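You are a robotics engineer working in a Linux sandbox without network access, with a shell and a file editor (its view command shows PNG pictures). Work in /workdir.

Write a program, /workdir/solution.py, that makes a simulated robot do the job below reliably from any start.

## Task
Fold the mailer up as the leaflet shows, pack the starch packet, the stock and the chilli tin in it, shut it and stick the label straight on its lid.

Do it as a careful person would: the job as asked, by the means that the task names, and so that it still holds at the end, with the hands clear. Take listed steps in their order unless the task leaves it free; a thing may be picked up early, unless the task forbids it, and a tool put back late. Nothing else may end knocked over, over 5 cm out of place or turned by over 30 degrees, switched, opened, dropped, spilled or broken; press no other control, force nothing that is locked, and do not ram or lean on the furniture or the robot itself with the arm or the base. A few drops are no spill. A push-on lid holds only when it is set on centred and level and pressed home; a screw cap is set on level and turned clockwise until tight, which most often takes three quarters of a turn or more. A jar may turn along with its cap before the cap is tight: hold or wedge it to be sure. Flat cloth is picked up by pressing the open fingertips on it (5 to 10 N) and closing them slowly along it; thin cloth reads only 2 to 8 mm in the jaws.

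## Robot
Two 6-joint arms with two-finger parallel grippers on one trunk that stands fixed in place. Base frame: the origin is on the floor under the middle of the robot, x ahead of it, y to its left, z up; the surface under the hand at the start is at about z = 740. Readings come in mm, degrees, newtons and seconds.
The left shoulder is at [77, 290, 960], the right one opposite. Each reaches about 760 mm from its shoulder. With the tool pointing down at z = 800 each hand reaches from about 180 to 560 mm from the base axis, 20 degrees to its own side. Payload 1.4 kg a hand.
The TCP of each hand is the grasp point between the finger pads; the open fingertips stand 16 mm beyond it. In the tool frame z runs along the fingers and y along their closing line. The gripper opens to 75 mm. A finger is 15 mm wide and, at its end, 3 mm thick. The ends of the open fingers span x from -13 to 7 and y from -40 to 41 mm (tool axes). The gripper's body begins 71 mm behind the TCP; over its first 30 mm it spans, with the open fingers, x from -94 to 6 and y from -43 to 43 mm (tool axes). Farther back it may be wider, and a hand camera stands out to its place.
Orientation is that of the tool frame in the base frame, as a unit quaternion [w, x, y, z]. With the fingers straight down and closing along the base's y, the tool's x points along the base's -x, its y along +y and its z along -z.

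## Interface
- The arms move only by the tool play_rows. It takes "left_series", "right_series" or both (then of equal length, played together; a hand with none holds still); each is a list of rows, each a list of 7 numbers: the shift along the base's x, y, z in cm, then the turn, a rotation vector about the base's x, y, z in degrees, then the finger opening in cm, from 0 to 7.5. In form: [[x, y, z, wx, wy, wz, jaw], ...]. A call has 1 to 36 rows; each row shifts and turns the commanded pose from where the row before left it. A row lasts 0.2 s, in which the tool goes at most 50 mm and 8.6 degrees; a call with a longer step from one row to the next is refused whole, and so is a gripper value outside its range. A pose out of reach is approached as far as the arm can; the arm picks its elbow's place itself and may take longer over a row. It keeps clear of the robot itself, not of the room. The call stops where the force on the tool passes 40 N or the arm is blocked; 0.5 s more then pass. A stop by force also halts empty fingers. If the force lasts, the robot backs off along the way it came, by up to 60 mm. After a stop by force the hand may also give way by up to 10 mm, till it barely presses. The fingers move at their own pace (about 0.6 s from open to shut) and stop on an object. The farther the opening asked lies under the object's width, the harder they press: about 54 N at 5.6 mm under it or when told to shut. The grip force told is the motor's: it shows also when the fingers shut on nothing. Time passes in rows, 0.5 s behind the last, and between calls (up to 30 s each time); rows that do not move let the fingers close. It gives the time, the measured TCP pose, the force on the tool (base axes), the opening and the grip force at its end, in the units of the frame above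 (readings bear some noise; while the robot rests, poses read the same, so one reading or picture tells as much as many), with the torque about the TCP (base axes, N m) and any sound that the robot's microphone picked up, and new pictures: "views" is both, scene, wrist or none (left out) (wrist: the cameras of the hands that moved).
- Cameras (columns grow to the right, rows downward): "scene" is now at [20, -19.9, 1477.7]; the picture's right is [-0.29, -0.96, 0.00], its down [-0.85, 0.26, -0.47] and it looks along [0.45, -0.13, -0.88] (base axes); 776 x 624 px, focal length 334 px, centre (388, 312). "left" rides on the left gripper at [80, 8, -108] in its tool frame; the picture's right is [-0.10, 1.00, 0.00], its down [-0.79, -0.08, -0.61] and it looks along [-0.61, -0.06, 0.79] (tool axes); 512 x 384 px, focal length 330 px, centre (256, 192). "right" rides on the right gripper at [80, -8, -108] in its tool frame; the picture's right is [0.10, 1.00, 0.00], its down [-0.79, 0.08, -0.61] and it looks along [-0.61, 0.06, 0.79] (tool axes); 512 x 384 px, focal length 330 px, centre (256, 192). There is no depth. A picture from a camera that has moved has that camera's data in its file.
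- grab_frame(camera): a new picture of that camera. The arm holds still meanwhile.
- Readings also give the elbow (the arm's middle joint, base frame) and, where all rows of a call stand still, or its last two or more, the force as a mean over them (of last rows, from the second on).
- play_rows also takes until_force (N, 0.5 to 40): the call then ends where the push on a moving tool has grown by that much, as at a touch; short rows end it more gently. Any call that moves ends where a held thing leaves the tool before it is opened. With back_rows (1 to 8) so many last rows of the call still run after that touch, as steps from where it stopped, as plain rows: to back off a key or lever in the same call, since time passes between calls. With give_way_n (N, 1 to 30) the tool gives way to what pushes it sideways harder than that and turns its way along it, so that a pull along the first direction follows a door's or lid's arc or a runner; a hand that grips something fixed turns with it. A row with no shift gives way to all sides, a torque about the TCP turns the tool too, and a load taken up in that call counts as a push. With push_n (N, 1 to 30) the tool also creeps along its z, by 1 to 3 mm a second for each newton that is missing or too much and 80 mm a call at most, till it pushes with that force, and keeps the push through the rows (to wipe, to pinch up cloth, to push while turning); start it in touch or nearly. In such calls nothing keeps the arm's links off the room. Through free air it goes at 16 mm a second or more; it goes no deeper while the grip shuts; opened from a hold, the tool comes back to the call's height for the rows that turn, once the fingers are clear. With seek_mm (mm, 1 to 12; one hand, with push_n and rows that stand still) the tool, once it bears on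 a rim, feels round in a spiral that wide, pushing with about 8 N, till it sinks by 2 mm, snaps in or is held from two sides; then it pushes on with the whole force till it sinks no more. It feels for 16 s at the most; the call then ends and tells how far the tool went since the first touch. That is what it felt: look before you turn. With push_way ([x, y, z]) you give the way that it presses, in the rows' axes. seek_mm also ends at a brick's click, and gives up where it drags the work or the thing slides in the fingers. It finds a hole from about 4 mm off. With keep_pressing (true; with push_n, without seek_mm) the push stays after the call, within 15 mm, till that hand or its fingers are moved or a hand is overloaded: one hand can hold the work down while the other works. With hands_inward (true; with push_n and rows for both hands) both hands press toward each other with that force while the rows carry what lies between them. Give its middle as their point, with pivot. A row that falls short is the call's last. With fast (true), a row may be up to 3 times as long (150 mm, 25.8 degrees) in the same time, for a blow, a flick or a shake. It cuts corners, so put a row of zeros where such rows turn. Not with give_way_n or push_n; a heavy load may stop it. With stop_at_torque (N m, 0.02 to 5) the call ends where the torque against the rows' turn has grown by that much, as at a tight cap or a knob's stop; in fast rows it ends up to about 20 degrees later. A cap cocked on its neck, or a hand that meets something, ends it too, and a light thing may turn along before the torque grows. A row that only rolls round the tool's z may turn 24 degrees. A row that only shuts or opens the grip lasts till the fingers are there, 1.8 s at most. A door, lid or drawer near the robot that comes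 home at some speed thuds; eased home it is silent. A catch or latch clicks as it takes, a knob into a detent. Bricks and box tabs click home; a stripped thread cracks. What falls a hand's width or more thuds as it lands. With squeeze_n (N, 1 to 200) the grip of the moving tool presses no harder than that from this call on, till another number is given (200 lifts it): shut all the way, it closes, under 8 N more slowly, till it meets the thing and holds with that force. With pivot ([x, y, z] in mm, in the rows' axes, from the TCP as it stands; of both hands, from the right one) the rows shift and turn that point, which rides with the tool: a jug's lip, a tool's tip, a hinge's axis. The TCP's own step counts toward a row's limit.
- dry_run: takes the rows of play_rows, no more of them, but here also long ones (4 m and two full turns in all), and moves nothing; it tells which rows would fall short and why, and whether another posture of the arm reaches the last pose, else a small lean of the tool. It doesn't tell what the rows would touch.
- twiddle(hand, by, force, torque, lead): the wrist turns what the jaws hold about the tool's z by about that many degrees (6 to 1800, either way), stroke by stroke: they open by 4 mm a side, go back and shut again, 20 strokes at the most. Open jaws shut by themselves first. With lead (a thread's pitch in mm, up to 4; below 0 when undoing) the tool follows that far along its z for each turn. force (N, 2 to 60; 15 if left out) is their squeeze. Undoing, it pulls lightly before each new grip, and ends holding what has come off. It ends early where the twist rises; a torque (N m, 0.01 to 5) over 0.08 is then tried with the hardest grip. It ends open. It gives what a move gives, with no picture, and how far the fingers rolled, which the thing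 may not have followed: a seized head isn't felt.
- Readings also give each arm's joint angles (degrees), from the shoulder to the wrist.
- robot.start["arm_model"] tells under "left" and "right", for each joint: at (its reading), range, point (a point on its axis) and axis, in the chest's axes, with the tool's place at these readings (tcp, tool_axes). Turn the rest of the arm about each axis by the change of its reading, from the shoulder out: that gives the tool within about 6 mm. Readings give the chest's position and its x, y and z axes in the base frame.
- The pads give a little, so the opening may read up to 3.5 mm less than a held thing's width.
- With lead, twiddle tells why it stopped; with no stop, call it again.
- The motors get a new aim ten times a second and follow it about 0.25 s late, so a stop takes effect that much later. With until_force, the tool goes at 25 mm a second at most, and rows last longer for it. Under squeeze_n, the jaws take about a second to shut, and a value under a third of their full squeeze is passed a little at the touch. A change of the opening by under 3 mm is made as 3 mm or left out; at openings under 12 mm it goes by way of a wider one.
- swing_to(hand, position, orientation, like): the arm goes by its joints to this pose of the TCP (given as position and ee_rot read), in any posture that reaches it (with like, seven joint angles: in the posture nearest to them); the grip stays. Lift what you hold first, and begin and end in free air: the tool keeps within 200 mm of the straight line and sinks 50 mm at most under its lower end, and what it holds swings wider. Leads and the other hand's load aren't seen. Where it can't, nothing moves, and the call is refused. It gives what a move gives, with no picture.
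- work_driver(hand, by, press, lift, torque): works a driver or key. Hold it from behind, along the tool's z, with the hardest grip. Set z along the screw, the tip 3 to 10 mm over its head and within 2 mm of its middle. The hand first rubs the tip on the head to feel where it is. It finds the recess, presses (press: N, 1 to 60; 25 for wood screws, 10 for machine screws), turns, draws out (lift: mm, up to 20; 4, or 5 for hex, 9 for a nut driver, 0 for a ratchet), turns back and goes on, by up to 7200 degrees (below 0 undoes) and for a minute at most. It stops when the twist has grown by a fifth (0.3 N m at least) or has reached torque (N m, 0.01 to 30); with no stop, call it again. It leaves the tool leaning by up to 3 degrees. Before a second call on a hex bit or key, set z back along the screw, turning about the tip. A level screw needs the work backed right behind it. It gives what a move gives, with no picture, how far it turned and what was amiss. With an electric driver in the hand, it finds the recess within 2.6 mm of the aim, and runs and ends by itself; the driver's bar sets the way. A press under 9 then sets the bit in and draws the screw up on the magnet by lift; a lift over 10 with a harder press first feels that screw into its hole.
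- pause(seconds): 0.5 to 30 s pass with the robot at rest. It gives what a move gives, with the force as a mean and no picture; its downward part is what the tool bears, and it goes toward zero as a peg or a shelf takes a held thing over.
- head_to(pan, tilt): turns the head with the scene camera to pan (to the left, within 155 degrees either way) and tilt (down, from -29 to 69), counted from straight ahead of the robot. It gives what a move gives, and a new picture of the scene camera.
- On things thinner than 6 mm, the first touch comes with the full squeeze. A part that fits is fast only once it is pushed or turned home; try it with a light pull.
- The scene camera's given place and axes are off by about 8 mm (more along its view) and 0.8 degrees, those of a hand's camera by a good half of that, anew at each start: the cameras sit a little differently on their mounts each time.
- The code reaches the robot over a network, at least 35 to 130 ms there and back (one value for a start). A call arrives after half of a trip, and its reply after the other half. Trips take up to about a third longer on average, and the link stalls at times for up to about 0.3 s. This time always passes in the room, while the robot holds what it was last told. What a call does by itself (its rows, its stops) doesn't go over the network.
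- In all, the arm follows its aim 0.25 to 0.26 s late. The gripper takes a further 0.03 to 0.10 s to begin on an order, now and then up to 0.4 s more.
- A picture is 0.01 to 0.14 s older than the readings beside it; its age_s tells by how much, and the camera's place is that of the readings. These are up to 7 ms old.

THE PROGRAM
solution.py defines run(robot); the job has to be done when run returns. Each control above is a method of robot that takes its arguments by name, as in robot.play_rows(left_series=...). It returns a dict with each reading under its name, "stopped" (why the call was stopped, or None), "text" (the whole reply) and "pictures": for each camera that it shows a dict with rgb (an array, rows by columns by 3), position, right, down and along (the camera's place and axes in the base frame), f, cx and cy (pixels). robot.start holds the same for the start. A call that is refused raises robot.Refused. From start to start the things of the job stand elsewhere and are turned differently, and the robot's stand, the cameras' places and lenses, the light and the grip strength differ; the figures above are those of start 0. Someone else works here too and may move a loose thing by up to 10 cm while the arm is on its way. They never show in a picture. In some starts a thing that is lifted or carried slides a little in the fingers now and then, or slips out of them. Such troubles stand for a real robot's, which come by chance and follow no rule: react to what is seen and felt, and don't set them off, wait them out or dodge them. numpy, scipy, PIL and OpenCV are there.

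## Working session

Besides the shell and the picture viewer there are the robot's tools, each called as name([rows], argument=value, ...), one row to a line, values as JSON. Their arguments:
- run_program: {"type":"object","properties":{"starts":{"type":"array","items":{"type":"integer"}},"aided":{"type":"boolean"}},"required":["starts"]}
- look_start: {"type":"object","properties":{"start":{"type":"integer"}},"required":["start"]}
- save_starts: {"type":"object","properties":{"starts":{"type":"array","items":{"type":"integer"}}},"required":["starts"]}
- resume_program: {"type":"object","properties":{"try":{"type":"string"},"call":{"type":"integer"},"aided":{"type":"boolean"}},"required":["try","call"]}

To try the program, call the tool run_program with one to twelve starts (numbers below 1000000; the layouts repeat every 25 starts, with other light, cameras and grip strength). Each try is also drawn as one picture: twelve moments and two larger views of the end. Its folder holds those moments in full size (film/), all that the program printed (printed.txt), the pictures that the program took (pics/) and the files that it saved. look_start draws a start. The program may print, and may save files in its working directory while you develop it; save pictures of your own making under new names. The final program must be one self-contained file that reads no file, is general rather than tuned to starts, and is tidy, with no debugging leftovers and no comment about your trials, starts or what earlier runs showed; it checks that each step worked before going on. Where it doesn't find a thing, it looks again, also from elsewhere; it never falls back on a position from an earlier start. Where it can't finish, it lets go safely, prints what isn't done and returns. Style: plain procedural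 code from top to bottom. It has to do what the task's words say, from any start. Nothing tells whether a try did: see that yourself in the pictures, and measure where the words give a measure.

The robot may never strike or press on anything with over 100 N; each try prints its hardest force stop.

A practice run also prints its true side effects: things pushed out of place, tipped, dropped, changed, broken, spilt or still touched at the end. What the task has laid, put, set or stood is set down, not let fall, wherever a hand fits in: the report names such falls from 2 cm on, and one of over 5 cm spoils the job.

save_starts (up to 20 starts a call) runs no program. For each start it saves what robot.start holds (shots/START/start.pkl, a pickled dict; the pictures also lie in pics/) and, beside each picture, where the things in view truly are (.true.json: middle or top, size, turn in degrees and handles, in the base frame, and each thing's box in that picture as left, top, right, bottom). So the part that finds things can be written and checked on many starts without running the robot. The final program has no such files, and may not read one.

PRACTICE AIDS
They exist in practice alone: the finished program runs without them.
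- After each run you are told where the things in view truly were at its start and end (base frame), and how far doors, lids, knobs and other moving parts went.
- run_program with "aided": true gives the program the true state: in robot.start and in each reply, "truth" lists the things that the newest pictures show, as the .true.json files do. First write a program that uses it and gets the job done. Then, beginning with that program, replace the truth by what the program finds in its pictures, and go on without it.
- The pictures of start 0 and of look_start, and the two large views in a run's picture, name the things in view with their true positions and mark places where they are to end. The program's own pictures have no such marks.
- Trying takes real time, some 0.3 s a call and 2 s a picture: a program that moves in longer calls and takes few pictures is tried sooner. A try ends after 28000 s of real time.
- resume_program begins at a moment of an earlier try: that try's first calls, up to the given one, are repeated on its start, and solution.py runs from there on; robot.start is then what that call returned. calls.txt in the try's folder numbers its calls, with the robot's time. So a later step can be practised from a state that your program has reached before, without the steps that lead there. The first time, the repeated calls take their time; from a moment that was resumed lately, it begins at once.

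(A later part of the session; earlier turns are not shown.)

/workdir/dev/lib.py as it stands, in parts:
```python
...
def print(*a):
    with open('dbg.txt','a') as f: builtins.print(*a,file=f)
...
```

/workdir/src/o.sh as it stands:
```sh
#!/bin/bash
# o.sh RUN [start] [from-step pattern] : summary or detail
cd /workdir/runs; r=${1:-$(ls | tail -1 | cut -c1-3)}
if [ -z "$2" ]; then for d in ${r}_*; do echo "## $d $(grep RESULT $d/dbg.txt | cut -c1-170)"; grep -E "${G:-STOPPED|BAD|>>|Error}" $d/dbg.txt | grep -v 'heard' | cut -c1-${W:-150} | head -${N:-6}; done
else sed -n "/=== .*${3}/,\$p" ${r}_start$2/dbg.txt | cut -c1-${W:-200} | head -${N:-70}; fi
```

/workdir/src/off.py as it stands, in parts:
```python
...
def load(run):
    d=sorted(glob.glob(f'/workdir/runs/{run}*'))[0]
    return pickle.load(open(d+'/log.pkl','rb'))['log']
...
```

```bash
cd /workdir; wc -l dev/steps.py; grep -n "^def " dev/steps.py; sed -n '/^def hold_back_wall/,$p' dev/steps.py
```

```text
316 dev/steps.py
2:def park(side): return pose(side,[-40,210,190],tool(0,10,-90),50)
3:def rise(side,height=130):
6:def look(tag):
8:def hold(side,u,v,R=tool(0,15),force=20,jaw=75):
11:def flap(side,hinge,out,yaw,finger,a,r,lean,N=0,T=0,J=50):
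15:def lift(side,hinge,out,yaw,finger,L,top,N=7,T=2,views='wrist'):
22:def back_ear(side):
26:def drag(x,y,yaw=0):
36:def ear_point(side,a,lean,jaw,r=40,d=25):
39:def swung(aim,point,vector,jaw=None,push=(0,0,0)):
42:def backed(aim,d,jaw=None): return aim[0]-d*aim[1][:,2],aim[1],aim[2] if jaw is None else jaw,np.zeros(3)
43:def pinch(side,aim,jaw=36,far=80):
46:def let_go(side,jaw=36,far=80):
48:def tilt_back_wall(side,by,press=2):
51:def carry(x,y,yaw=0):
57:def back_wall(x,y):
61:def front_wall():
72:def tip_error(side):
75:def fold(side,aim_at,angles,force,views='none'):
84:def front_fold():
91:def holder(side,u=10,v=150,F=20):
94:def ear_grip(side,wall,e,jaw=0,d=38,h=40,lean=8,off=0,up=0):
97:def front_ear(side,wall,e0):
110:def side_holder(side,F=20):
113:def on_inner(outer,inner,r):
116:def side_lift(side):
126:def hold_back_wall():
133:def fork(side,v,z,lean,J,push=(0,0,0),u=-20,fwd=22):
135:def side_roll(side):
144:def side_click(side):
151:def side_lift2(side,u=-5):
165:def wall_holder(side,F=12):
169:def latch(side):
178:def side_roll2(side,press=12):
197:def world(tip,R,jaw,push=(0,0,0)): return np.array(tip,float)-R@[2,0,16],R,jaw,np.array(push,float)
198:def room(side,aim):
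200:def pack(name,v,width):
213:def spread():
218:def shift_box(side,x,y,yaw=0):
223:def wing_fork(side,z=138):
233:def wing_release(side,z=138):
236:def tuck_fork(side,top=130):
244:def on_lid(side,d,fwd,J,f=0,h=88,gap=1.5,lean=45):
247:def shut(side,J=35):
254:def tuck_fork(side,top=130):
263:def tip_of(aim): return aim[0]+aim[1]@[2,0,16]
264:def push_round(side,aim_at,start,end,force,step=20,most=12,views='none'):
279:def tuck_fork(side,top=130):
290:def tuck_break(side):
297:def lean_lid(side,by):
300:def tuck_fork(side,d=45,top=130):
309:def corner(side,d,w,r,fwd,f=0,v=40,lean=30,J=None):
def hold_back_wall():
    a=ang('back wall')
    pinch(LEFT,ear_point(LEFT,a,15,0),far=65); tilt_back_wall(LEFT,54-a)
    move({RIGHT:rise(RIGHT,130)})
    pinch(RIGHT,ear_point(RIGHT,54,6,0),far=65); let_go(LEFT); move({LEFT:rise(LEFT,170)+[park(LEFT)]})
    tilt_back_wall(RIGHT,39)
    p,R,jaw,_=S['aim'][RIGHT]; move({RIGHT:[(p,R,jaw,np.array([0,0,-15.]))]},5,views='both'); st('held')
def fork(side,v,z,lean,J,push=(0,0,0),u=-20,fwd=22):
    return pose(side,[u,v,z],spin(0,-lean)@tool(0,fwd),J,-1,push)
def side_roll(side):
    F=lambda *a: fork(side,*a)
    def G(o,i,lean,J,T,r=50):
        c,s=cos_sin(i); v,z=on_inner(o,i,r); return F(v+2*s,z-2*c,lean,J,[0,-T*s,T*c])
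    move({side:[F(235,200,45,64),F(225,95,55,64)]},free=True,views='wrist'); st('beside')
    move({side:[G(38,61,55,64,0),G(55,78,55,64,1),G(72,95,55,64,1.5),G(88,112,55,64,2)]},8,views='both'); st('upright')
    move({side:[G(90,135,52,64,3),G(90,155,38,62,3),G(90,180,14,60,3)]},6,views='both'); st('over')
    move({side:[G(90,200,0,56,3),G(90,220,0,48,3),G(90,240,0,35,3)]},3,views='both'); st('down')
    move({side:[G(90,255,0,23,3),G(90,265,0,12,2),F(105,24,0,0,[0,0,-3])]},2,rest=3,views='both'); st('shut')
def side_click(side):
    F=lambda z,J,f,u=22,fwd=38: pose(side,[u,109.5,z],tool(0,fwd),J,0,[0,0,-f])
    move({side:[F(26,18,0,-20,22),F(28,18,0,-20,22),F(28,18,0)]},8,views='wrist'); st('loose')
    move({side:[F(14,15,0),F(12,14,12)]},4,views='wrist'); st('12N')
    move({side:[F(10,14,25)]},4,rest=2,views='wrist'); st('25N')
    move({side:[F(10,0,25)]*4},4,views='wrist'); st('squeezed')
    move({side:[F(12,0,0)]},8,views='wrist'); st('eased')
def side_lift2(side,u=-5):
    L=72; N=5; T=1
    def A(a,r,lean,N=0,T=0,J=50,fwd=0):
        c,s=cos_sin(a)
        return pose(side,[u,190+r*c,1.5+r*s],spin(0,-lean)@tool(0,fwd),J,1,[0,-T*s-N*c,T*c-N*s])
    land=A(0,L+9,15)
    move({side:rise(side)+[(land[0]+[0,0,100],*land[1:]),(land[0]+[0,0,40],*land[1:])]},free=True)
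    move({side:[A(0,L+11,15,0,-3)]},6,rest=1)
    move({side:[A(0,L,15,0,-3),A(0,L,15,N,-2)]*1+[A(0,L,15,N,-2)]*2+[A(0,L,15,N,1)]+[A(a,L+d,l,N*k,T,fwd=f) for a,d,l,k,f in ((10,0,15,1,0),(20,0,15,1,0),(30,0,20,.85,0),(40,0,30,.7,0),(50,-2,45,.6,5),(58,-10,50,.4,12),(62,-22,45,.3,20))]},4,views='wrist'); st('lifted')
    move({side:[A(62,L-22,l,J=J,fwd=20) for J,l in ((44,38),(34,32),(22,28),(8,28),(0,28),(0,28),(0,28))]},views='wrist',squeeze_n=200); st('pinched')
    if S['reply'][NAME[side]+'_width']<1: raise SystemExit
    G=lambda o,i: pose(side,[u,*on_inner(o,i,47)],spin(0,i-90)@tool(0,20),0)
    move({side:[G(20,70),G(45,85),G(70,105),G(88,123)]},8,views='both'); st('over')
    move({side:[G(70,102),G(48,82)]},10); let_go(side,40,60); move({side:rise(side,190)},views='both'); st('back')
def wall_holder(side,F=12):
    P=lambda z,J,f=0: pose(side,[-10,109.5,z],tool(0,22),J,0,[0,0,-f])
    move({side:rise(side,170)+[P(170,44),P(110,44)]},free=True)
    move({side:[P(40,44)]+[P(40,0)]*4+[P(40,0,F)]},15,squeeze_n=200,views='wrist'); st('held')
def latch(side):
    F=lambda z,J,f,u=22,fwd=38: pose(side,[u,109.5,z],tool(0,fwd),J,0,[0,0,-f])
    move({side:[F(26,18,0,-20,22),F(28,18,0,-20,22),F(28,18,0)]},8,views='wrist'); st('loose')
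    move({side:[F(14,15,0),F(12,14,12)]},4,views='wrist'); st('12N')
    for i in range(3):
        move({side:[F(12,0,12)]*5},squeeze_n=25,views='wrist'); st('squeezed'); heard='heard' in S['reply']
        move({side:[F(12,13,12)]*3},views='wrist'); st('open')
        if heard or 'heard' in S['reply']: break
    move({side:[F(14,13,0)]},6); let_go(side,40,70); move({side:rise(side,170)},views='both'); st('off')
def side_roll2(side,press=12):
    held=S['aim'][-side]
    Hd=lambda t: swung(held,[0,-side*113,0],[side*t,0,0],None,[0,0,-press])
    def G(t,o,i,lean,J,T,r=52,gap=2):
        c,s=cos_sin(i); v,z=on_inner(o,i,r)
        p=spin(0,t)@[0,v+gap*s+113,z-gap*c]; c,s=cos_sin(i+t)
        return fork(side,p[1]-113,p[2],lean,J,[0,-T*s,T*c])
    move({-side:[Hd(t) for t in (0,10,20,30)]},8,views='both'); st('tilted')
    move({side:[fork(side,290,210,40,64),fork(side,285,150,60,64)]},free=True,views='both'); st('beside')
    move({side:[G(30,0,0,60,64,0,gap=30)]},15,views='both'); st('under')
    def both(steps,speed):
        for a,b in zip(steps,steps[1:]):
            mid=[np.array(a)+(np.array(b)-np.array(a))*k/6 for k in range(1,7)]
            move({side:[G(*m) for m in mid],-side:[Hd(m[0]) for m in mid]},speed,views='wrist'); st(str(b))
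    both([(30,0,0,60,64,0,52,30),(30,8,14,60,64,.5,52,2),(15,30,48,58,64,1,52,2),(0,55,78,55,64,1,52,2)],20)
    move({side:[G(0,72,95,55,64,1.5),G(0,88,112,55,64,2)]},8,views='both'); st('upright')
    move({side:[G(0,90,135,52,64,3),G(0,90,155,38,62,3),G(0,90,180,14,60,3)]},6,views='both'); st('over')
    move({side:[G(0,90,200,0,56,3),G(0,90,220,0,48,3),G(0,90,240,0,35,3)]},3,views='both'); st('down')
    move({side:[G(0,90,255,0,23,3),G(0,90,265,0,12,2),fork(side,105,24,0,0,[0,0,-3])]},2,rest=3,views='both'); st('shut')
def world(tip,R,jaw,push=(0,0,0)): return np.array(tip,float)-R@[2,0,16],R,jaw,np.array(push,float)
def room(side,aim):
    q=inverse(side,*aim[:2]); return min(q[2]-20,86-q[3],116-abs(q[5]))
def pack(name,v,width):
    t=H['truth'][name]; tip=np.array([*t['centre'][:2],747.])
    Rs=[spin(2,t['yaw']+90+sg)@tool(0,26) for sg in ((-90,90) if name!='chilli tin' else (-90,-60,-30,0,30,60,90))]
    R=max(Rs,key=lambda R:room(LEFT,world(tip,R,0)))
    W=lambda z,J:world(tip+[0,0,z],R,J)
    V=lambda v,J: pose(LEFT,[-30,v,125],tool(0,22),J)
    move({LEFT:[V(300,72),W(90,72),W(70,72)]},free=True,views='wrist'); st('above')
    move({LEFT:[W(0,72)]},14,rest=1,views='wrist')
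    move({LEFT:[W(0,0)]*5},squeeze_n=25,views='wrist'); st('gripped')
    P=lambda z,J=0,f=0: pose(LEFT,[-3,v,z],tool(0,26),J,0,[0,0,-f])
    move({LEFT:[W(30,0),W(70,0),V(300,0),V(v,0),P(100)]},25,free=True,views='wrist'); st('over box')
    move({LEFT:[P(20)]},14); move({LEFT:[P(6),P(6,0,2)]},4,rest=1,views='wrist'); st('down')
    move({LEFT:[P(6,width+8)]*3+[P(100,width+8),V(v,width+8)]},14,views='both'); st('out'); dbg(H['truth'][name])
def spread():
    P=lambda z,J: pose(LEFT,[-3,0,z],tool(0,26),J)
    move({LEFT:[P(120,6),P(90,6)]},free=True); move({LEFT:[P(9,6)]},14,rest=1,views='wrist')
    move({LEFT:[P(9,J) for J in (20,30,40,50,60,70,70)]},views='wrist'); st('spread')
    move({LEFT:[P(9,60),P(100,60),pose(LEFT,[-30,0,125],tool(0,22),60)]},14,views='both'); st('out')
def shift_box(side,x,y,yaw=0):
    o,A=S['mailer']; a0=np.degrees(np.arctan2(A[1,0],A[0,0])); goal=np.array([x,y,TABLE]); aim=S['aim'][side]
    def moved(t,up,f=0):
        R=spin(2,t*(yaw-a0)); return o+t*(goal-o)+R@(aim[0]-o)+[0,0,up],R@aim[1],0,np.array([0,0,-f])
    move({side:[moved(0,4),moved(.5,4),moved(1,4),moved(1,0),moved(1,0,12)]},10,views='both'); true_frame(); st('shifted')
def wing_fork(side,z=138):
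    R=tool(90,60,-90)
    def W(w,J,T=0,gap=3,r=42):
        c,s=cos_sin(w); return pose(side,[61.5-r*s+gap*c,102+r*c+gap*s,z],R,J,1,[-T*c,-T*s,0])
    move({side:[pose(side,[-20,300,170],tool(30,30,-90),60),W(0,60,0,24,150),W(0,60,0,24,100)]},free=True,views='wrist'); st('beside')
    move({side:[W(0,60,0,24)]},14,views='wrist'); st('behind')
    move({side:[W(0,60,0,10),W(20,60,1),W(45,60,1.5),W(70,60,2),W(90,60,2.5)]},7,views='wrist'); st('90')
    move({side:[W(110,56,3),W(130,46,3)]},7,views='wrist'); st('130')
    C=pose(side,[58.5,64,z],R,0)
    move({side:[W(150,34,2),W(165,22,1),C,C,C,C]},7,squeeze_n=200,views='both'); st('squeezed')
def wing_release(side,z=138):
    R=tool(90,60,-90)
    move({side:[pose(side,[65,64,z],R,J,-1) for J in (14,28,42,56,70,70)]+[pose(side,[70,110,z+25],R,72,-1),pose(side,[70,210,z+50],R,72,-1)]},14,views='both'); st('released')
def tuck_fork(side,top=130):
    R=tool(-90,45,-90)
    def W(w,J,T=0,gap=3,r=42,v=40):
        c,s=cos_sin(w); return pose(side,[61.5-r*s+gap*c,v,194.5+r*c+gap*s],R,J,-1,[-T*c,0,-T*s])
    move({side:[pose(side,[40,260,220],tool(20,45,-90),60),pose(side,[60,220,235],tool(-45,45,-90),60),W(0,60,0,26,42,150)]},free=True,views='wrist'); st('beside')
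    move({side:[W(0,60,0,26)]},14,views='wrist'); st('behind')
    move({side:[W(0,60,0,10),W(20,60,1.5),W(45,60,3),W(70,60,4.5),W(90,58,5.5)]},7,views='both'); st('90')
    move({side:[W(110,48,5),W(top,38,3),W(top,35,0)]},5,rest=2,views='both'); st('corner')
def on_lid(side,d,fwd,J,f=0,h=88,gap=1.5,lean=45):
    c,s=cos_sin(d)
    return pose(side,[61.5-h*c+gap*s,40,74.5+h*s+gap*c],spin(1,-fwd)@tool(-90,lean,-90),J,1,[-f*s,0,-f*c])
def shut(side,J=35):
    U=lambda *a,**k: on_lid(side,*a,**k)
    move({side:[U(80,7,J),U(65,17,J,.5),U(50,27,J,1)]},8,views='both'); st('50')
    move({side:[U(35,37,J,1.5),U(20,45,J,2)]},6,views='both'); st('20')
    move({side:[U(19,30,46,2),U(18,15,60,2),U(17,8,70,2)]},6,views='both'); st('opened')
    move({side:[U(8,5,70,3),U(0,0,70,5),U(0,0,70,10)]},4,rest=2,views='both'); st('pressed')
    move({side:[U(0,0,70,0),U(0,0,70,0,gap=60)]},6,views='both'); st('off')
def tuck_fork(side,top=130):
    R=tool(-90,45,-90)
    def W(w,T=0,gap=3,r=47,v=40):
        c,s=cos_sin(w); J=np.interp(w,[90,110,130,150,180],[62,54,40,28,6])
        return pose(side,[61.5-r*s+gap*c,v,194.5+r*c+gap*s],R,J,-1,[-T*c,0,-T*s])
    move({side:[pose(side,[40,260,220],tool(20,45,-90),60),pose(side,[60,220,235],tool(-45,45,-90),60),W(0,0,26,47,150)]},free=True); st('beside')
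    move({side:[W(0,0,26)]},14); move({side:[W(0,0,8),W(5,2)]},6,views='wrist'); st('behind')
    fold(side,W,[5,20,40,65,90,110,top],lambda a:np.interp(a,[5,20,60,100,130],[2,4,5.5,6.5,5]),'wrist')
    move({side:[W(top,0)]},5,rest=2,views='both'); st('corner')
def tip_of(aim): return aim[0]+aim[1]@[2,0,16]
def push_round(side,aim_at,start,end,force,step=20,most=12,views='none'):
    grid=np.arange(start-20,end+30,2.0); aims=[aim_at(a) for a in grid]
    finger=lambda p,R,jaw:tip_of((p,R))-R[:,1]*0
    angle=start
    for _ in range(24):
        goal=min(angle+step,end); path=[]
        for a in np.linspace(angle,goal,3)[1:]:
            way=aim_at(a-4)[3]
            path.append((*aim_at(a)[:3],force*way))
        if not move({side:path},7,views=views): return False
        lag=-tip_error(side)@way; r=aim_at.r
        angle=goal-np.degrees(lag/r)
        force=np.clip(force+0.17*lag,0,most); st(f'goal {goal:.0f} at {angle:.0f} T={force:.1f}')
        if angle>end-4: return True
    return False
def tuck_fork(side,top=130):
    R=tool(-90,45,-90)
    def W(w,T=1,gap=3,r=None,v=40):
        r=r or np.interp(w,[30,90],[52,45]); c,s=cos_sin(w); J=np.interp(w,[90,110,130,150,180],[66,56,42,28,6])
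        return pose(side,[58-r*s+gap*c,v,194.5+r*c+gap*s],R,J,-1,[-T*c,0,-T*s])
    W.r=48
    if S['aim'][side][0][2]<960:
        move({side:[pose(side,[40,260,220],tool(20,45,-90),60),pose(side,[60,220,235],tool(-45,45,-90),60),W(0,0,28,52,150)]},free=True); st('beside')
    move({side:[W(0,0,28)]},14)
    push_round(side,W,0,top,4,views='wrist')
    move({side:[W(top,0)]},5,rest=2,views='both'); st('corner')
def tuck_break(side):
    def G(w,J=0,r=28,v=55):
        c,s=cos_sin(w); return pose(side,[61.5-r*s,v,194.5+r*c],spin(1,-w)@tool(-90,45,-90),J)
    move({side:[pose(side,[40,260,220],tool(20,45,-90),50),pose(side,[50,220,260],tool(-45,45,-90),50),backed(G(0,50),100)]},free=True); st('beside')
    move({side:[G(0,50)]+[G(0)]*4},14,squeeze_n=200,views='wrist'); st('pinched')
    move({side:[G(w) for w in range(15,91,15)]},8,views='both'); st('rolled')
    move({side:[G(w) for w in (75,60,48)]},12); let_go(side,44,80); st('let go')
def lean_lid(side,by):
    aim=S['aim'][side]
    move({side:[swung(aim,[61.5,0,74.5],[0,-a,0],None,[0,0,-6]) for a in np.linspace(0,by,5)]},7,views='both'); st('leaned')
def tuck_fork(side,d=45,top=130):
    hu,hz=61.5-120*cos_sin(d)[0],74.5+120*cos_sin(d)[1]
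    def W(w,T=1,gap=3,r=44,v=40):
        c,s=cos_sin(w+90-d); J=np.interp(w,[60,90,110,130],[70,70,60,44])
        return pose(side,[hu-r*s+gap*c,v,hz+r*c+gap*s],spin(1,-np.interp(w,[50,130],[10,30]))@tool(-90,30,-90),J,-1,[-T*c,0,-T*s])
    move({side:[W(45,0,70,44,90),W(45,0,40)]},free=True,views='wrist'); st('above')
    for a,b in ((45,70),(70,95),(95,115),(115,top)):
        move({side:[W(w,np.interp(w,[45,90],[0,5])) for w in np.linspace(a,b,4)]},7,views='wrist'); st(str(b))
    move({side:[W(top,0)]},5,rest=2,views='both'); st('corner')
def corner(side,d,w,r,fwd,f=0,v=40,lean=30,J=None):
    """lower finger on the tuck at r, upper finger on the lid"""
    hu,hz=61.5-120*cos_sin(d)[0],74.5+120*cos_sin(d)[1]
    c,s=cos_sin(w+90-d)
    a_t=(fwd-90)-(180-d+w-360); a_l=-d-(fwd-90)
    depth=r*cos_sin(a_t)[0]
    if J is None: J=r*cos_sin(a_t)[1]+depth*np.tan(np.radians(a_l))+3
    return pose(side,[hu-r*s+1.5*c,v,hz+r*c+1.5*s],spin(1,-fwd)@tool(-90,lean,-90),J,-1,[0,0,-f])
```

```bash
cd /workdir; for r in 050 051 053 054 055; do echo "#### $r"; cat runs/${r}_start2/solution.py; done; nproc; free -g
```

```text
#### 050
import sys; sys.path.insert(0,'/workdir/dev')
from steps import *
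def run(robot): harness(robot,main,'049',191)
def main():
    H['brief']=1; true_frame(); C=lambda *a,**k: corner(RIGHT,*a,**k)
    dbg([C(45,w,40,20)[2] for w in (110,120,130)])
    move({RIGHT:[C(45,120,42,25,1),C(45,128,42,22,2)]},5,rest=2,views='both'); st('corner')
    true_frame()
    aim=S['aim'][LEFT]; p,R=aim[:2]
    L=lambda J,out,up: (p+R[:,1]*0-out*R[:,2]+[0,0,up],R,J,np.zeros(3))
    move({LEFT:[L(10,0,0),L(24,5,0),L(36,20,0),L(44,45,0),L(44,100,0)]},10,views='both'); st('released'); true_frame(); mark('released')
    move({RIGHT:[C(38,128,40,27,2),C(30,125,38,33,2.5)]},5,views='both'); st('30')
    move({RIGHT:[C(24,120,36,36,3),C(20,115,33,38,3)]},5,views='both'); st('20'); true_frame(); mark('in')
#### 051
import sys; sys.path.insert(0,'/workdir/dev')
from steps import *
def run(robot): harness(robot,main,'050',195)
def main():
    H['brief']=1; true_frame()
    U=lambda d,fwd,J,f=0,h=92,gap=1.5: on_lid(RIGHT,d,fwd,J,f,h,gap,30)
    move({RIGHT:[U(20,25,50,2),U(19,10,64,2),U(18,0,72,2)]},6,views='both'); st('opened')
    true_frame()
    move({RIGHT:[U(8,-5,72,3),U(0,-8,72,5)]},4,rest=2,views='both'); st('5N')
    move({RIGHT:[U(0,-8,72,12)]},4,rest=2,views='both'); st('12N'); mark('pressed')
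    move({RIGHT:[U(0,-8,72,0),U(0,-8,72,0,gap=60)]},6,views='both'); st('off')
    move({s:rise(s,190)+[park(s)] for s in NAME},views='both'); st('parked')
    S['reply']=S['robot'].pause(seconds=20); move({RIGHT:[park(RIGHT)]},views='scene'); st('later'); mark('shut')
#### 053
import sys; sys.path.insert(0,'/workdir/dev')
from steps import *
def run(robot): harness(robot,main,'052',203)
def main():
    H['brief']=1; t=H['truth']['label']; dbg(t)
    o=np.array(t['centre'],float); A=spin(2,t['yaw']+90)
    def W(a,z,J,lean=50,yaw=-90): return world(o+A@[a,0,z],A@tool(yaw,lean,0),J)
    for y in (-90,90): dbg(inverse(RIGHT,*W(-33,2,0,50,y)[:2]))
    S['reply']=S['robot'].head_to(pan=-45,tilt=55)
    L=lambda tag: (st(tag),dbg('    ',H['truth']['label']['centre'],H['truth']['label']['yaw'],H['truth']['label']['tilt'],H['truth']['label']['size']))
    move({RIGHT:[W(-80,70,34,30),W(-75,30,34)]},views='both',free=True); L('near')
    move({RIGHT:[W(-35,3,34)]},10,rest=1,views='both'); L('around'); mark('around')
    move({RIGHT:[W(-35,3,J) for J in (24,14,0,0,0,0)]},squeeze_n=200,views='both'); L('pinched'); mark('pinched')
    move({RIGHT:[W(-40,20,0)]},6,views='both'); L('up')
    move({RIGHT:[W(-45,50,0)]},8,views='both'); L('up')
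    move({RIGHT:[W(-50,110,0)]},10,views='both'); L('up'); mark('up')
#### 054
import sys; sys.path.insert(0,'/workdir/dev')
from steps import *
def run(robot): harness(robot,main,'053',210)
def main():
    H['brief']=1; true_frame(); o,A=S['mailer']
    def L(tag):
        t=H['truth']['label']; st(tag); dbg('    ',A.T@(t['centre']-o),t['yaw'],t['tilt'],t['size'],t.get('foot_top_z'))
    S['reply']=S['robot'].head_to(pan=0,tilt=60)
    P=lambda u,z,lean=60,J=0,f=0,push=(0,0,0): pose(RIGHT,[u,18,z],tool(90,lean,0),J,f,push)
    Z=lambda th,c=84,lean=60: P(49-c*cos_sin(th)[0],73+c*cos_sin(th)[1],lean)
    dbg(inverse(RIGHT,*Z(36)[:2]),inverse(RIGHT,*Z(4)[:2]))
    move({RIGHT:[pose(RIGHT,[-30,220,190],tool(90,50,0),0),P(-19,160)]},25,views='both',free=True); L('hover'); mark('hover')
    move({RIGHT:[Z(36)]},8,rest=1,views='both'); L('touch')
    move({RIGHT:[Z(26),Z(16,83)]},5,views='both'); L('16')
    move({RIGHT:[Z(10,83),Z(5,82.5)]},4,rest=1,views='both'); L('5'); mark('laid')
#### 055
import sys; sys.path.insert(0,'/workdir/dev')
from steps import *
def run(robot): harness(robot,main,'054',215)
def main():
    H['brief']=1; true_frame(); o,A=S['mailer']
    def L(tag):
        t=H['truth']['label']; st(tag); dbg('    ',A.T@(t['centre']-o),t['yaw'],t['tilt'],t['size'],t.get('foot_top_z'))
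    Q=lambda u,z,f=0,J=36: pose(LEFT,[u,-18,z],tool(0,0),J,0,[0,0,-f])
    Q2=lambda u,z,f=0,J=24: pose(LEFT,[u,-18,z],tool(-90,25,-90),J,0,[0,0,-f])
    move({LEFT:[Q2(28,130),Q2(28,95)]},free=True,views='both'); L('above')
    move({LEFT:[Q2(28,74),Q2(28,74,7)]},5,rest=1,views='both'); L('press')
    P=lambda u,z,J=0: pose(RIGHT,[u,18,z],tool(90,60,0),J,1)
    p,R,_,_=S['aim'][RIGHT]; y=R[:,1]*np.sign(R[2,1])
    O=lambda J,back,up=0: (p+y*J/2-back*A[:,0]+[0,0,up],R,J,np.zeros(3))
    move({RIGHT:[O(6,0),O(14,0),O(16,0),O(16,0)]},views='both'); L('open')
    move({RIGHT:[O(16,12)]},4,views='both'); L('back')
    move({RIGHT:[O(16,45)]},6,views='both'); L('back')
    move({RIGHT:rise(RIGHT,160)+[park(RIGHT)]},views='both'); L('away'); mark('away')
    for u in (0,-22,-38):
        move({LEFT:[Q(u+25,90),Q(u,90),Q(u,74),Q(u,74,7),Q(u,74,7),Q(u,74),Q(u,90)]},8,views='both'); L('pressed')
    move({LEFT:rise(LEFT,160)+[park(LEFT)]},views='both'); L('done'); mark('done')
2
               total        used        free      shared  buff/cache   available
Mem:               3           0           3           0           0           3
Swap:              0           0           0
```

```bash
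cd /workdir; ls runs | tail -8; for s in 0 2 12; do echo "######## $s"; N=60 src/o.sh 058 $s "fold the left back ear" | cut -c1-170; done
```

```text
057_start12
057_start14
057_start2
057_start5
057_start7
058_start0
058_start12
058_start2
######## 0
=== fold the left back ear: call 22 t=63.5
#23 fold_back_ear/hold_down:662 R[74 -69 27]e[2 0 2]F[-2 -1 2]w75 M[-2 -1 -1]
#24 fold_back_ear/hold_down:663 R[68 -70 -1]e[-4 -1 -4]F[0 -1 24]w75 M[-2 -1 -1]
#25 fold_back_ear:765 L[93 157 32]e[0 2 2]F[3 -2 0]w50 M[-2 -1 -1]
#26 fold_back_ear:766 L[90 117 57]e[-2 -11 1]F[4 0 0]w50 M[-2 -1 -1] LBE=4
#27 fold_back_ear:766 L[92 112 60]e[0 -7 5]F[0 0 1]w50 M[-2 -1 -1]
#28 fold_back_ear:769 L[90 59 24]e[-3 2 -4]F[-3 2 2]w50 M[-2 -1 -1]
#29 fold_back_ear:770 L[90 150 75]e[-2 -2 -2]F[0 0 -1]w50 M[-2 -1 -1]
#30 fold_back_ear/look:585 L[-51 216 179]e[0 1 -1]F[1 0 -1]w50 R[-50 -216 179]e[-4 -1 -1]F[-3 0 -1]w51 M[-2 -1 -1]
   see q=0.73 at [ 340. -128.    4.] err[-1.2 -0.8  0.5]  1.6s
#31 fold_back_ear/hold_down:662 R[70 -68 25]e[1 2 0]F[0 -1 2]w75 M[1 1 -1]
#32 fold_back_ear/hold_down:663 R[67 -70 -1]e[-2 0 -4]F[-1 0 24]w75 M[1 1 -1]
#33 fold_back_ear:765 L[89 154 32]e[-1 0 2]F[-2 0 1]w50 M[1 1 -1]
#34 fold_back_ear:766 L[88 122 52]e[-1 -5 -5]F[5 -2 -2]w50 M[1 1 -1] LBE=50
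#35 fold_back_ear:766 L[89 115 57]e[-1 -3 2]F[-2 1 2]w50 M[1 1 -1] LBE=61
#36 fold_back_ear:769 L[90 56 28]e[0 1 1]F[-3 4 5]w50 M[1 1 -1] LBE=172
#37 fold_back_ear:770 L[91 149 75]e[1 -2 -2]F[2 -2 -2]w50 M[1 1 -1] LBE=91
#38 fold_back_ear/look:585 L[-53 214 180]e[0 1 0]F[2 -1 0]w50 R[-47 -219 179]e[2 -3 -1]F[0 1 -2]w50 M[1 1 -1]
   see q=0.74 at [ 340. -128.    4.] err[-1.  -1.   0.5]  1.4s
=== fold the right back ear: call 38 t=120.9
#39 fold_back_ear/hold_down:662 L[70 68 22]e[1 -2 -3]F[-3 4 1]w75 M[1 1 -1] LBE=82
#40 fold_back_ear/hold_down:663 L[64 72 -1]e[-4 2 -4]F[1 -1 22]w74 M[1 1 -1] LBE=74
#41 fold_back_ear:765 R[91 -153 29]e[-1 1 -1]F[-1 0 1]w50 M[1 1 -1]
#42 fold_back_ear:766 R[90 -129 56]e[-2 -1 1]F[-3 -2 2]w50 M[1 2 -1] RBE=45
#43 fold_back_ear:766 R[91 -124 67]e[-1 -5 12]F[-3 -3 6]w50 M[1 2 -1] RBE=57
#44 fold_back_ear:769 R[91 -55 28]e[0 1 1]F[-1 0 4]w50 M[1 2 -1] RBE=172
#45 fold_back_ear:770 R[94 -151 77]e[2 0 1]F[3 -1 -1]w50 M[1 2 -1] RBE=90
#46 fold_back_ear/look:585 L[-50 212 181]e[-1 -1 1]F[1 -1 0]w50 R[-54 -216 180]e[-1 0 0]F[1 0 0]w50 M[1 2 0]
   VISION BAD q=0.75 at [ 340. -127.    5.] err[-1.  -1.2 -0.4] LBE+13 1.5s
=== raise the back wall: call 46 t=150.4
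#47 raise_back_wall/pinch:671 L[100 112 74]e[-1 2 2]F[0 0 0]w36 M[0 0 0]
#48 raise_back_wall/pinch:672 L[100 109 26]e[0 0 -1]F[2 0 2]w2.2 M[1 1 0] LBE=90
#49 raise_back_wall/tilt_back_wall:783 L[69 111 48]e[-1 1 0]F[0 -1 5]w2.2 M[0 0 0] BW=47
#50 raise_back_wall/pinch:671 R[72 -111 94]e[3 -1 1]F[1 0 0]w35 M[0 0 0]
#51 raise_back_wall/pinch:672 R[68 -110 46]e[-1 0 -2]F[1 -1 2]w2.2 M[0 0 0]
#52 raise_back_wall/carry:699 L[70 114 49]e[-1 0 1]F[-3 0 2]w2.2 R[69 -110 48]e[-2 -3 0]F[-2 0 0]w2.2 M[23 -7 -8]t1
#53 raise_back_wall/let_go:679 L[15 113 100]e[1 0 -1]F[3 -4 -1]w36 M[-2 -3 1]t1
#54 raise_back_wall/tilt_back_wall:783 R[33 -110 38]e[-1 -1 -1]F[0 -2 10]w2.2 M[-3 -2 1] BW=92
#55 raise_back_wall/tilt_back_wall:783 L[15 110 100]e[1 0 -1]F[2 -2 0]w36 R[69 -112 46]e[-2 -1 -2]F[-4 0 1]w2.2 M[-3 0 1] BW=45
#56 raise_back_wall/let_go:679 R[70 -111 126]e[-1 0 -2]F[0 0 0]w36 M[-3 0 1] BW=37
#57 raise_back_wall/look:585 L[-43 217 178]e[1 1 -2]F[-5 2 -2]w50 R[-52 -215 181]e[-2 -1 1]F[2 0 0]w50 M[-3 0 1]
   see q=0.79 at [ 361. -130.   -2.] err[-1.2  0.2 -0.2]  1.4s
=== raise the front wall: call 57 t=182.0
#58 raise_front_wall/pinch:671 R[48 -109 79]e[-2 1 -4]F[-3 -1 0]w36 M[1 0 0]
#59 raise_front_wall/pinch:672 R[79 -112 46]e[3 0 1]F[-1 0 1]w2.2 M[1 2 0]
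#60 raise_front_wall/tilt_back_wall:783 L[-50 213 179]e[1 1 -1]F[-2 0 -1]w50 R[92 -111 36]e[3 0 0]F[-2 -1 1]w2.2 M[5 2 -1]t20
#61 raise_front_wall:814 L[-115 76 33]e[2 0 1]F[0 0 1]w59 M[3 2 -1]t13 BW=29
#62 raise_front_wall:815 L[-93 76 31]e[-9 1 -2]F[-2 3 0]w59 M[4 3 -1]t13
#63 raise_front_wall/tilt_back_wall:783 R[88 -111 41]e[3 1 0]F[4 1 0]w2.2 M[5 3 -1]t13 BW=36
#64 raise_front_wall/let_go:679 R[58 -112 115]e[4 -1 0]F[1 1 -1]w36 M[6 2 -1]t13
#65 raise_front_wall:819 R[23 -64 113]e[5 -5 70]F[-2 -2 1]w60 M[6 2 -1]t13
   >> right hand out of reach, approached as far as the arm can row 5 (row 5: the arm would meet the other arm; short by 5.0 mm and 1.0 degrees)

#66 <module>:74 L[-92 77 31]e[-6 1 -1]F[-2 2 0]w59 R[23 -64 113]e[0 0 0]F[-2 -1 0]w60 M[6 2 -1]t13
RESULT FAILED raise the front wall: Trouble('a pose is out of reach')
######## 2
=== fold the left back ear: call 15 t=48.0
#16 fold_back_ear/hold_down:662 R[73 -69 28]e[1 0 3]F[0 0 2]w75 M[-2 -1 0]
#17 fold_back_ear/hold_down:663 R[68 -69 2]e[-4 0 -1]F[-2 -2 24]w75 M[-2 -1 0]
#18 fold_back_ear:765 L[95 157 32]e[1 2 2]F[-4 2 0]w50 M[-2 -1 0]
#19 fold_back_ear:766 L[86 112 51]e[-8 -17 -4]F[5 0 -1]w50 M[-2 -1 0] LBE=5
#20 fold_back_ear:766 L[90 109 59]e[-4 -11 4]F[-6 0 1]w50 M[-2 -1 0]
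#21 fold_back_ear:769 L[89 56 25]e[-5 -1 -3]F[2 1 2]w50 M[-2 -1 0]
#22 fold_back_ear:770 L[91 148 76]e[-2 -4 -1]F[5 -1 0]w50 M[-2 -1 0]
#23 fold_back_ear/look:585 L[-50 215 180]e[-1 -2 0]F[2 1 -1]w50 R[-47 -214 178]e[1 0 -2]F[3 0 1]w50 M[-2 -1 0]
   see q=0.72 at [404. -24.  -3.] err[-0.5 -0.4  0.1]  1.3s
#24 fold_back_ear/hold_down:662 R[70 -70 25]e[1 0 0]F[0 0 1]w75 M[0 0 0]
#25 fold_back_ear/hold_down:663 R[64 -71 1]e[-6 -1 -2]F[1 -1 24]w75 M[0 0 0]
#26 fold_back_ear:765 L[91 150 31]e[0 -4 1]F[-4 1 1]w50 M[0 0 0]
#27 fold_back_ear:766 L[86 120 50]e[-5 -7 -6]F[1 1 -1]w50 M[0 0 0] LBE=49
#28 fold_back_ear:766 L[87 118 55]e[-4 0 -1]F[-4 1 1]w50 M[0 0 0] LBE=55
#29 fold_back_ear:769 L[89 60 29]e[-3 4 1]F[-6 3 4]w50 M[0 0 0] LBE=172
#30 fold_back_ear:770 L[90 152 75]e[-1 2 -2]F[-3 0 -2]w50 M[0 0 0] LBE=91
#31 fold_back_ear/look:585 L[-49 216 176]e[2 2 -4]F[2 0 0]w50 R[-52 -216 181]e[-2 -1 1]F[2 0 1]w50 M[0 0 0]
   see q=0.72 at [404. -24.  -3.] err[-0.8 -0.3  0.1]  1.5s
=== fold the right back ear: call 31 t=104.2
#32 fold_back_ear/hold_down:662 L[67 70 56]e[-2 0 31]F[0 -3 12]w75 M[1 0 0]
#33 fold_back_ear/hold_down:663 L[65 32 10]e[6 -21 7]F[2 0 4]w75 R[-62 -233 181]e[-2 -1 1]F[-1 0 1]w50 M[12 16 0] LBE=172
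   STOPPED stopped in row 15 (left hand): the arm was blocked (hand on something outside); the commanded pose is now the measured one

#34 <module>:74 L[65 32 10]e[0 0 0]F[1 0 4]w75 R[-62 -233 181]e[0 0 0]F[0 0 0]w50 M[12 16 0]
RESULT FAILED fold the right back ear: Trouble('stopped in row 15 (left hand): the arm was blocked (hand on something outside); the commanded pose is now the measured one
######## 12
=== fold the left back ear: call 36 t=92.2
#37 fold_back_ear/hold_down:662 R[70 -70 29]e[-2 1 4]F[4 3 1]w75 M[-3 0 0]
#38 fold_back_ear/hold_down:663 R[68 -73 -1]e[-4 -2 -4]F[-1 -1 24]w75 M[-3 0 0]
#39 fold_back_ear:765 L[97 154 28]e[2 1 -2]F[-2 0 1]w50 M[-3 0 0]
#40 fold_back_ear:766 L[90 122 62]e[-5 -4 5]F[-5 1 4]w50 M[-3 0 0] LBE=57
#41 fold_back_ear:766 L[91 113 71]e[-4 -5 16]F[-7 1 5]w50 M[-3 0 0] LBE=72
#42 fold_back_ear:769 L[93 52 27]e[-2 -3 0]F[0 1 2]w50 M[-3 0 0] LBE=171
#43 fold_back_ear:770 L[95 148 78]e[-1 -2 1]F[1 -1 -1]w50 M[-3 0 0] LBE=89
#44 fold_back_ear/look:585 L[-46 212 181]e[0 -3 1]F[2 1 1]w50 R[-47 -215 177]e[1 0 -3]F[0 1 0]w50 M[-3 0 0]
   see q=0.71 at [355.  82.  -4.] err[ 0.8 -1.  -0.3]  1.4s
=== fold the right back ear: call 44 t=119.7
#45 fold_back_ear/hold_down:662 L[72 69 26]e[1 1 1]F[1 0 1]w75 M[-1 1 0] LBE=85
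#46 fold_back_ear/hold_down:663 L[63 70 -5]e[-8 1 -8]F[1 -1 22]w75 M[-1 1 0] LBE=75
#47 fold_back_ear:765 R[91 -155 30]e[-1 0 0]F[1 0 1]w50 M[-1 1 0]
#48 fold_back_ear:766 R[88 -134 52]e[-4 -5 -4]F[1 -3 0]w50 M[-1 1 0] RBE=37
#49 fold_back_ear:766 R[88 -125 67]e[-4 -6 12]F[-1 -5 7]w50 M[-1 1 0] RBE=55
#50 fold_back_ear:769 R[91 -58 29]e[-2 -1 1]F[-3 -3 4]w50 M[-1 1 0] RBE=172
#51 fold_back_ear:770 R[93 -153 77]e[1 -1 0]F[0 0 -1]w50 M[-1 1 0] RBE=91
#52 fold_back_ear/look:585 L[-49 214 180]e[-1 -1 0]F[-3 -2 -2]w50 R[-50 -217 180]e[0 -1 0]F[1 0 0]w50 M[-1 1 0]
   VISION BAD q=0.70 at [355.  83.  -4.] err[ 0.7  0.3 -0.2] LBE+12 1.7s
=== raise the back wall: call 52 t=148.5
#53 raise_back_wall/pinch:671 L[102 111 71]e[1 1 0]F[-1 0 0]w35 M[0 0 0]
#54 raise_back_wall/pinch:672 L[102 110 26]e[1 0 0]F[1 -1 2]w2.0 M[0 0 0] LBE=90
#55 raise_back_wall/tilt_back_wall:783 L[67 111 48]e[-6 1 0]F[-1 0 6]w2.0 R[-46 -217 180]e[0 -2 0]F[2 1 0]w50 M[-4 0 0] BW=45
#56 raise_back_wall/pinch:671 R[74 -109 94]e[1 1 1]F[-4 -1 2]w36 M[-4 0 0]
#57 raise_back_wall/pinch:672 R[72 -108 47]e[-1 0 -1]F[-3 -3 1]w2.0 M[-4 -1 0]
#58 raise_back_wall/carry:699 L[67 110 48]e[-3 4 0]F[-2 2 3]w2.0 R[75 -111 47]e[3 3 -1]F[3 2 1]w2.0 M[19 -14 9]
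#59 raise_back_wall/let_go:679 L[10 105 102]e[-1 -2 1]F[3 -1 -1]w36 M[-2 3 -1]
#60 raise_back_wall/tilt_back_wall:783 R[34 -112 41]e[-1 1 2]F[1 1 5]w2.0 M[-1 3 -1] BW=92 RBE=88
#61 raise_back_wall/tilt_back_wall:783 R[75 -110 48]e[3 3 0]F[-7 -5 2]w2.0 M[-2 3 -1] BW=46
#62 raise_back_wall/let_go:679 R[96 -102 92]e[23 11 -36]F[2 1 -3]w36 M[-2 3 -1] BW=36
#63 raise_back_wall/look:585 L[-52 212 181]e[-2 1 1]F[-3 0 -1]w50 R[-46 -219 179]e[-1 0 -1]F[3 1 0]w50 M[-2 3 -1]
   see q=0.74 at [374.  68.   5.] err[ 1.6 -0.7 -0.5]  1.1s
=== raise the front wall: call 63 t=178.8
#64 raise_front_wall/pinch:671 R[52 -112 80]e[-1 -1 -3]F[-1 0 -1]w36 M[-2 1 1]
#65 raise_front_wall/pinch:672 R[81 -111 49]e[2 2 4]F[-2 -2 1]w2.0 M[-2 3 1]
#66 raise_front_wall/tilt_back_wall:783 L[-57 209 181]e[-2 1 1]F[-1 0 0]w50 R[93 -112 38]e[4 3 3]F[-4 -2 2]w2.0 M[3 4 1]t20
#67 raise_front_wall:814 L[-114 77 31]e[0 -1 -1]F[1 1 2]w59 M[1 3 1]t14 BW=29
#68 raise_front_wall:815 L[-89 82 32]e[-5 6 -2]F[-2 -1 1]w59 R[96 -111 38]e[4 2 3]F[-4 -1 2]w2.0 M[2 4 0]t15
#69 raise_front_wall/tilt_back_wall:783 R[90 -109 44]e[3 4 4]F[6 3 1]w2.0 M[2 4 0]t15 BW=37
#70 raise_front_wall/let_go:679 R[56 -112 115]e[0 1 1]F[3 1 -1]w36 M[4 4 0]t18
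#71 raise_front_wall:819 R[19 -60 46]e[1 1 3]F[3 3 1]w60 M[4 4 0]t19 BW=35
#72 raise_front_wall:820 L[-99 72 32]e[-5 6 -3]F[-1 0 0]w59 R[17 -61 0]e[-2 2 -3]F[1 1 23]w60 M[8 8 -4] BW=32 RBE=85
#73 raise_front_wall/fold:716 L[-73 62 76]e[16 -4 13]F[1 -2 0]w59 M[8 8 -4]
#74 raise_front_wall/fold:716 L[-65 76 79]e[-1 8 -2]F[0 1 1]w59 M[8 8 -4]
#75 raise_front_wall/fold:716 L[-44 71 76]e[-2 1 -6]F[-2 -1 2]w59 M[8 8 -4]
#76 raise_front_wall/fold:716 L[-25 73 63]e[-3 2 -10]F[-1 0 2]w59 M[8 8 -4]
#77 raise_front_wall/fold:716 L[-13 72 54]e[-2 0 -9]F[-1 2 2]w59 M[8 8 -4]
#78 raise_front_wall:822 R[18 -61 2]e[-1 3 -1]F[1 0 12]w60 M[8 8 -4]
#79 raise_front_wall/fold:716 L[-13 83 31]e[-10 10 -21]F[-3 1 1]w59 M[8 8 -4]
#80 raise_front_wall/fold:716 L[4 68 30]e[0 -6 -11]F[-1 0 1]w59 M[8 8 -4]
#81 raise_front_wall/fold:716 L[1 76 18]e[-6 2 -11]F[-3 1 7]w59 M[8 8 -4]
#82 raise_front_wall:824 L[-105 66 114]e[1 2 0]F[1 -2 -2]w59 R[17 -63 -1]e[-2 1 -4]F[2 2 24]w60 M[8 8 -4]
#83 raise_front_wall/look:585 L[-73 204 180]e[1 2 0]F[-2 0 -1]w50 M[8 8 -4]
   VISION BAD q=0.65 at [384.  75.   1.] err[ 1.2 -0.5  0.3] FW+68 0.6s

#84 <module>:74 L[-73 204 180]e[2 2 0]F[-1 0 -1]w50 R[17 -63 -1]e[-3 1 -4]F[1 2 23]w60 M[0 0 0]
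RESULT FAILED raise the front wall: Trouble('the front wall does not stay up')
```

```bash
cd /workdir; grep -h "heard" runs/0*_start2/dbg.txt runs/057*/dbg.txt| sort | uniq -c | head; python3 - <<'E'
import json,glob
f=sorted(glob.glob('shots/0/pics/*scene*.true.json'))[0]
T=json.load(open(f))
T=T if isinstance(T,list) else T.get('things',T)
for t in T:
    if not t['name'].startswith('mailer ') or 'leaflet' in t['name'] or 'inside' in t['name']: print(t)
E
grep -A12 "side_click\|latch\|squeezed" runs/041_start2/dbg.txt | cut -c1-200 | tail -22
```

```text
      1    #112 >> heard click, click
      1    #135 >> heard click, click
{'name': 'mailer', 'centre': [338.0, -129.0, 741.0], 'size': [226.0, 123.0, 3.0], 'yaw': -72.0, 'tilt': 0, 'foot_top_z': [740.0, 743.0], 'box': [341, 292, 447, 377]}
{'name': 'starch packet', 'centre': [336.0, 230.0, 754.0], 'size': [100.0, 52.0, 20.0], 'yaw': -79.0, 'tilt': 0, 'foot_top_z': [744.0, 764.0], 'box': [216, 350, 269, 392]}
{'name': 'mailer inside', 'top': [342.0, -128.0, 743.0], 'size': [182.0, 96.0], 'yaw': -72.0}
{'name': 'stock', 'centre': [425.0, 241.0, 754.0], 'size': [85.0, 50.0, 20.0], 'yaw': -79.0, 'tilt': 0, 'foot_top_z': [744.0, 764.0], 'box': [216, 320, 256, 356]}
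{'name': 'chilli tin', 'centre': [246.0, 218.0, 754.0], 'size': [54.0, 54.0, 20.0], 'yaw': -82.0, 'tilt': 0, 'foot_top_z': [744.0, 764.0], 'box': [238, 395, 266, 422]}
{'name': 'label', 'centre': [290.0, -497.0, 815.0], 'size': [66.0, 95.0, 0.0], 'yaw': -88.0, 'tilt': 0, 'foot_top_z': [814.0, 816.0], 'box': [530, 274, 576, 315]}
{'name': 'white goods tray', 'centre': [333.0, 229.0, 747.0], 'size': [170.0, 290.0, 14.0], 'yaw': -82.0, 'tilt': 0, 'foot_top_z': [740.0, 754.0], 'box': [198, 309, 298, 448]}
#136 squeezed L[ -9 106 37]e[ 1 -1 -3]F[-1 1 13]w9 R[ 22 -110 14]e[0 0 2]F[-1 -1 18]w9 M[415 -16 741]-94,0 BW=88 FW=88? LBE=90? LFE=90 LIW=90 LOW=90 LWT=91 L=-1? RBE=80? RFE=90 RIW=88 RLW=-1 ROW=90 RW
#137 open L[ -9 106 37]e[ 1 -1 -3]F[-2 0 12]w9 R[ 22 -109 14]e[0 1 2]F[-1 0 18]w13 M[415 -16 741]-94,0 BW=88 FW=88? LBE=90? LFE=90 LIW=90 LOW=90 LWT=91 L=-1? RBE=80? RFE=90 RIW=87 RLW=-1 ROW=90 RWT=92
#138 squeezed L[ -9 106 37]e[ 1 -1 -3]F[-2 0 13]w9 R[ 22 -109 14]e[0 0 2]F[-1 0 18]w9 M[415 -16 741]-94,0 BW=88 FW=88? LBE=90? LFE=90 LIW=90 LOW=90 LWT=91 L=-1? RBE=80? RFE=90 RIW=88 RLW=-1 ROW=90 RWT
#139 open L[ -9 106 37]e[ 1 -1 -3]F[-2 2 13]w9 R[ 22 -109 13]e[0 1 1]F[-2 0 16]w13 M[415 -16 741]-94,0 BW=88 FW=88? LBE=90? LFE=90 LIW=90 LOW=90 LWT=91 L=-1? RBE=80? RFE=90 RIW=87 RLW=-1 ROW=90 RWT=92
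#140 squeezed L[ -9 106 37]e[ 2 -1 -3]F[-2 1 13]w9 R[ 22 -110 13]e[0 0 1]F[-4 -2 18]w9 M[415 -16 741]-94,0 BW=88 FW=88? LBE=90? LFE=90 LIW=90 LOW=90 LWT=91 L=-1? RBE=80? RFE=90 RIW=87 RLW=-1 ROW=90 RW
#141 open L[ -9 106 37]e[ 2 -1 -3]F[-3 2 13]w9 R[ 23 -109 13]e[1 1 1]F[-2 1 16]w13 M[415 -16 741]-94,0 BW=88 FW=88? LBE=90? LFE=90 LIW=90 LOW=90 LWT=91 L=-1? RBE=80? RFE=90 RIW=86 RLW=-1 ROW=90 RWT=93
#144 off L[ -9 106 37]e[ 1 -1 -3]F[-1 1 13]w9 R[ -15 -110 157]e[6 0 1]F[ 2 1 -1]w40 M[415 -16 741]-94,0 BW=89 FW=89 LBE=90? LFE=90 LIW=90 LOW=90 LWT=91 L=-1? RBE=80? RFE=90? RIW=86 RLW=-1 ROW=90 RWT=9
=== latched: call 144 t=372.4
#146  L[-38 214 190]e[2 4 0]F[-4 0 -1]w50 R[ -36 -211 191]e[ 4 -1 1]F[-3 0 -1]w50 M[414 -12 741]-94,0 BW=89? FW=89? LBE=90? LFE=90 LIW=91 LOW=90 LWT=89 RBE=80? RFE=90 RIW=87 RLW=-1 ROW=90 RWT=93
=== end: call 146 t=377.7
```

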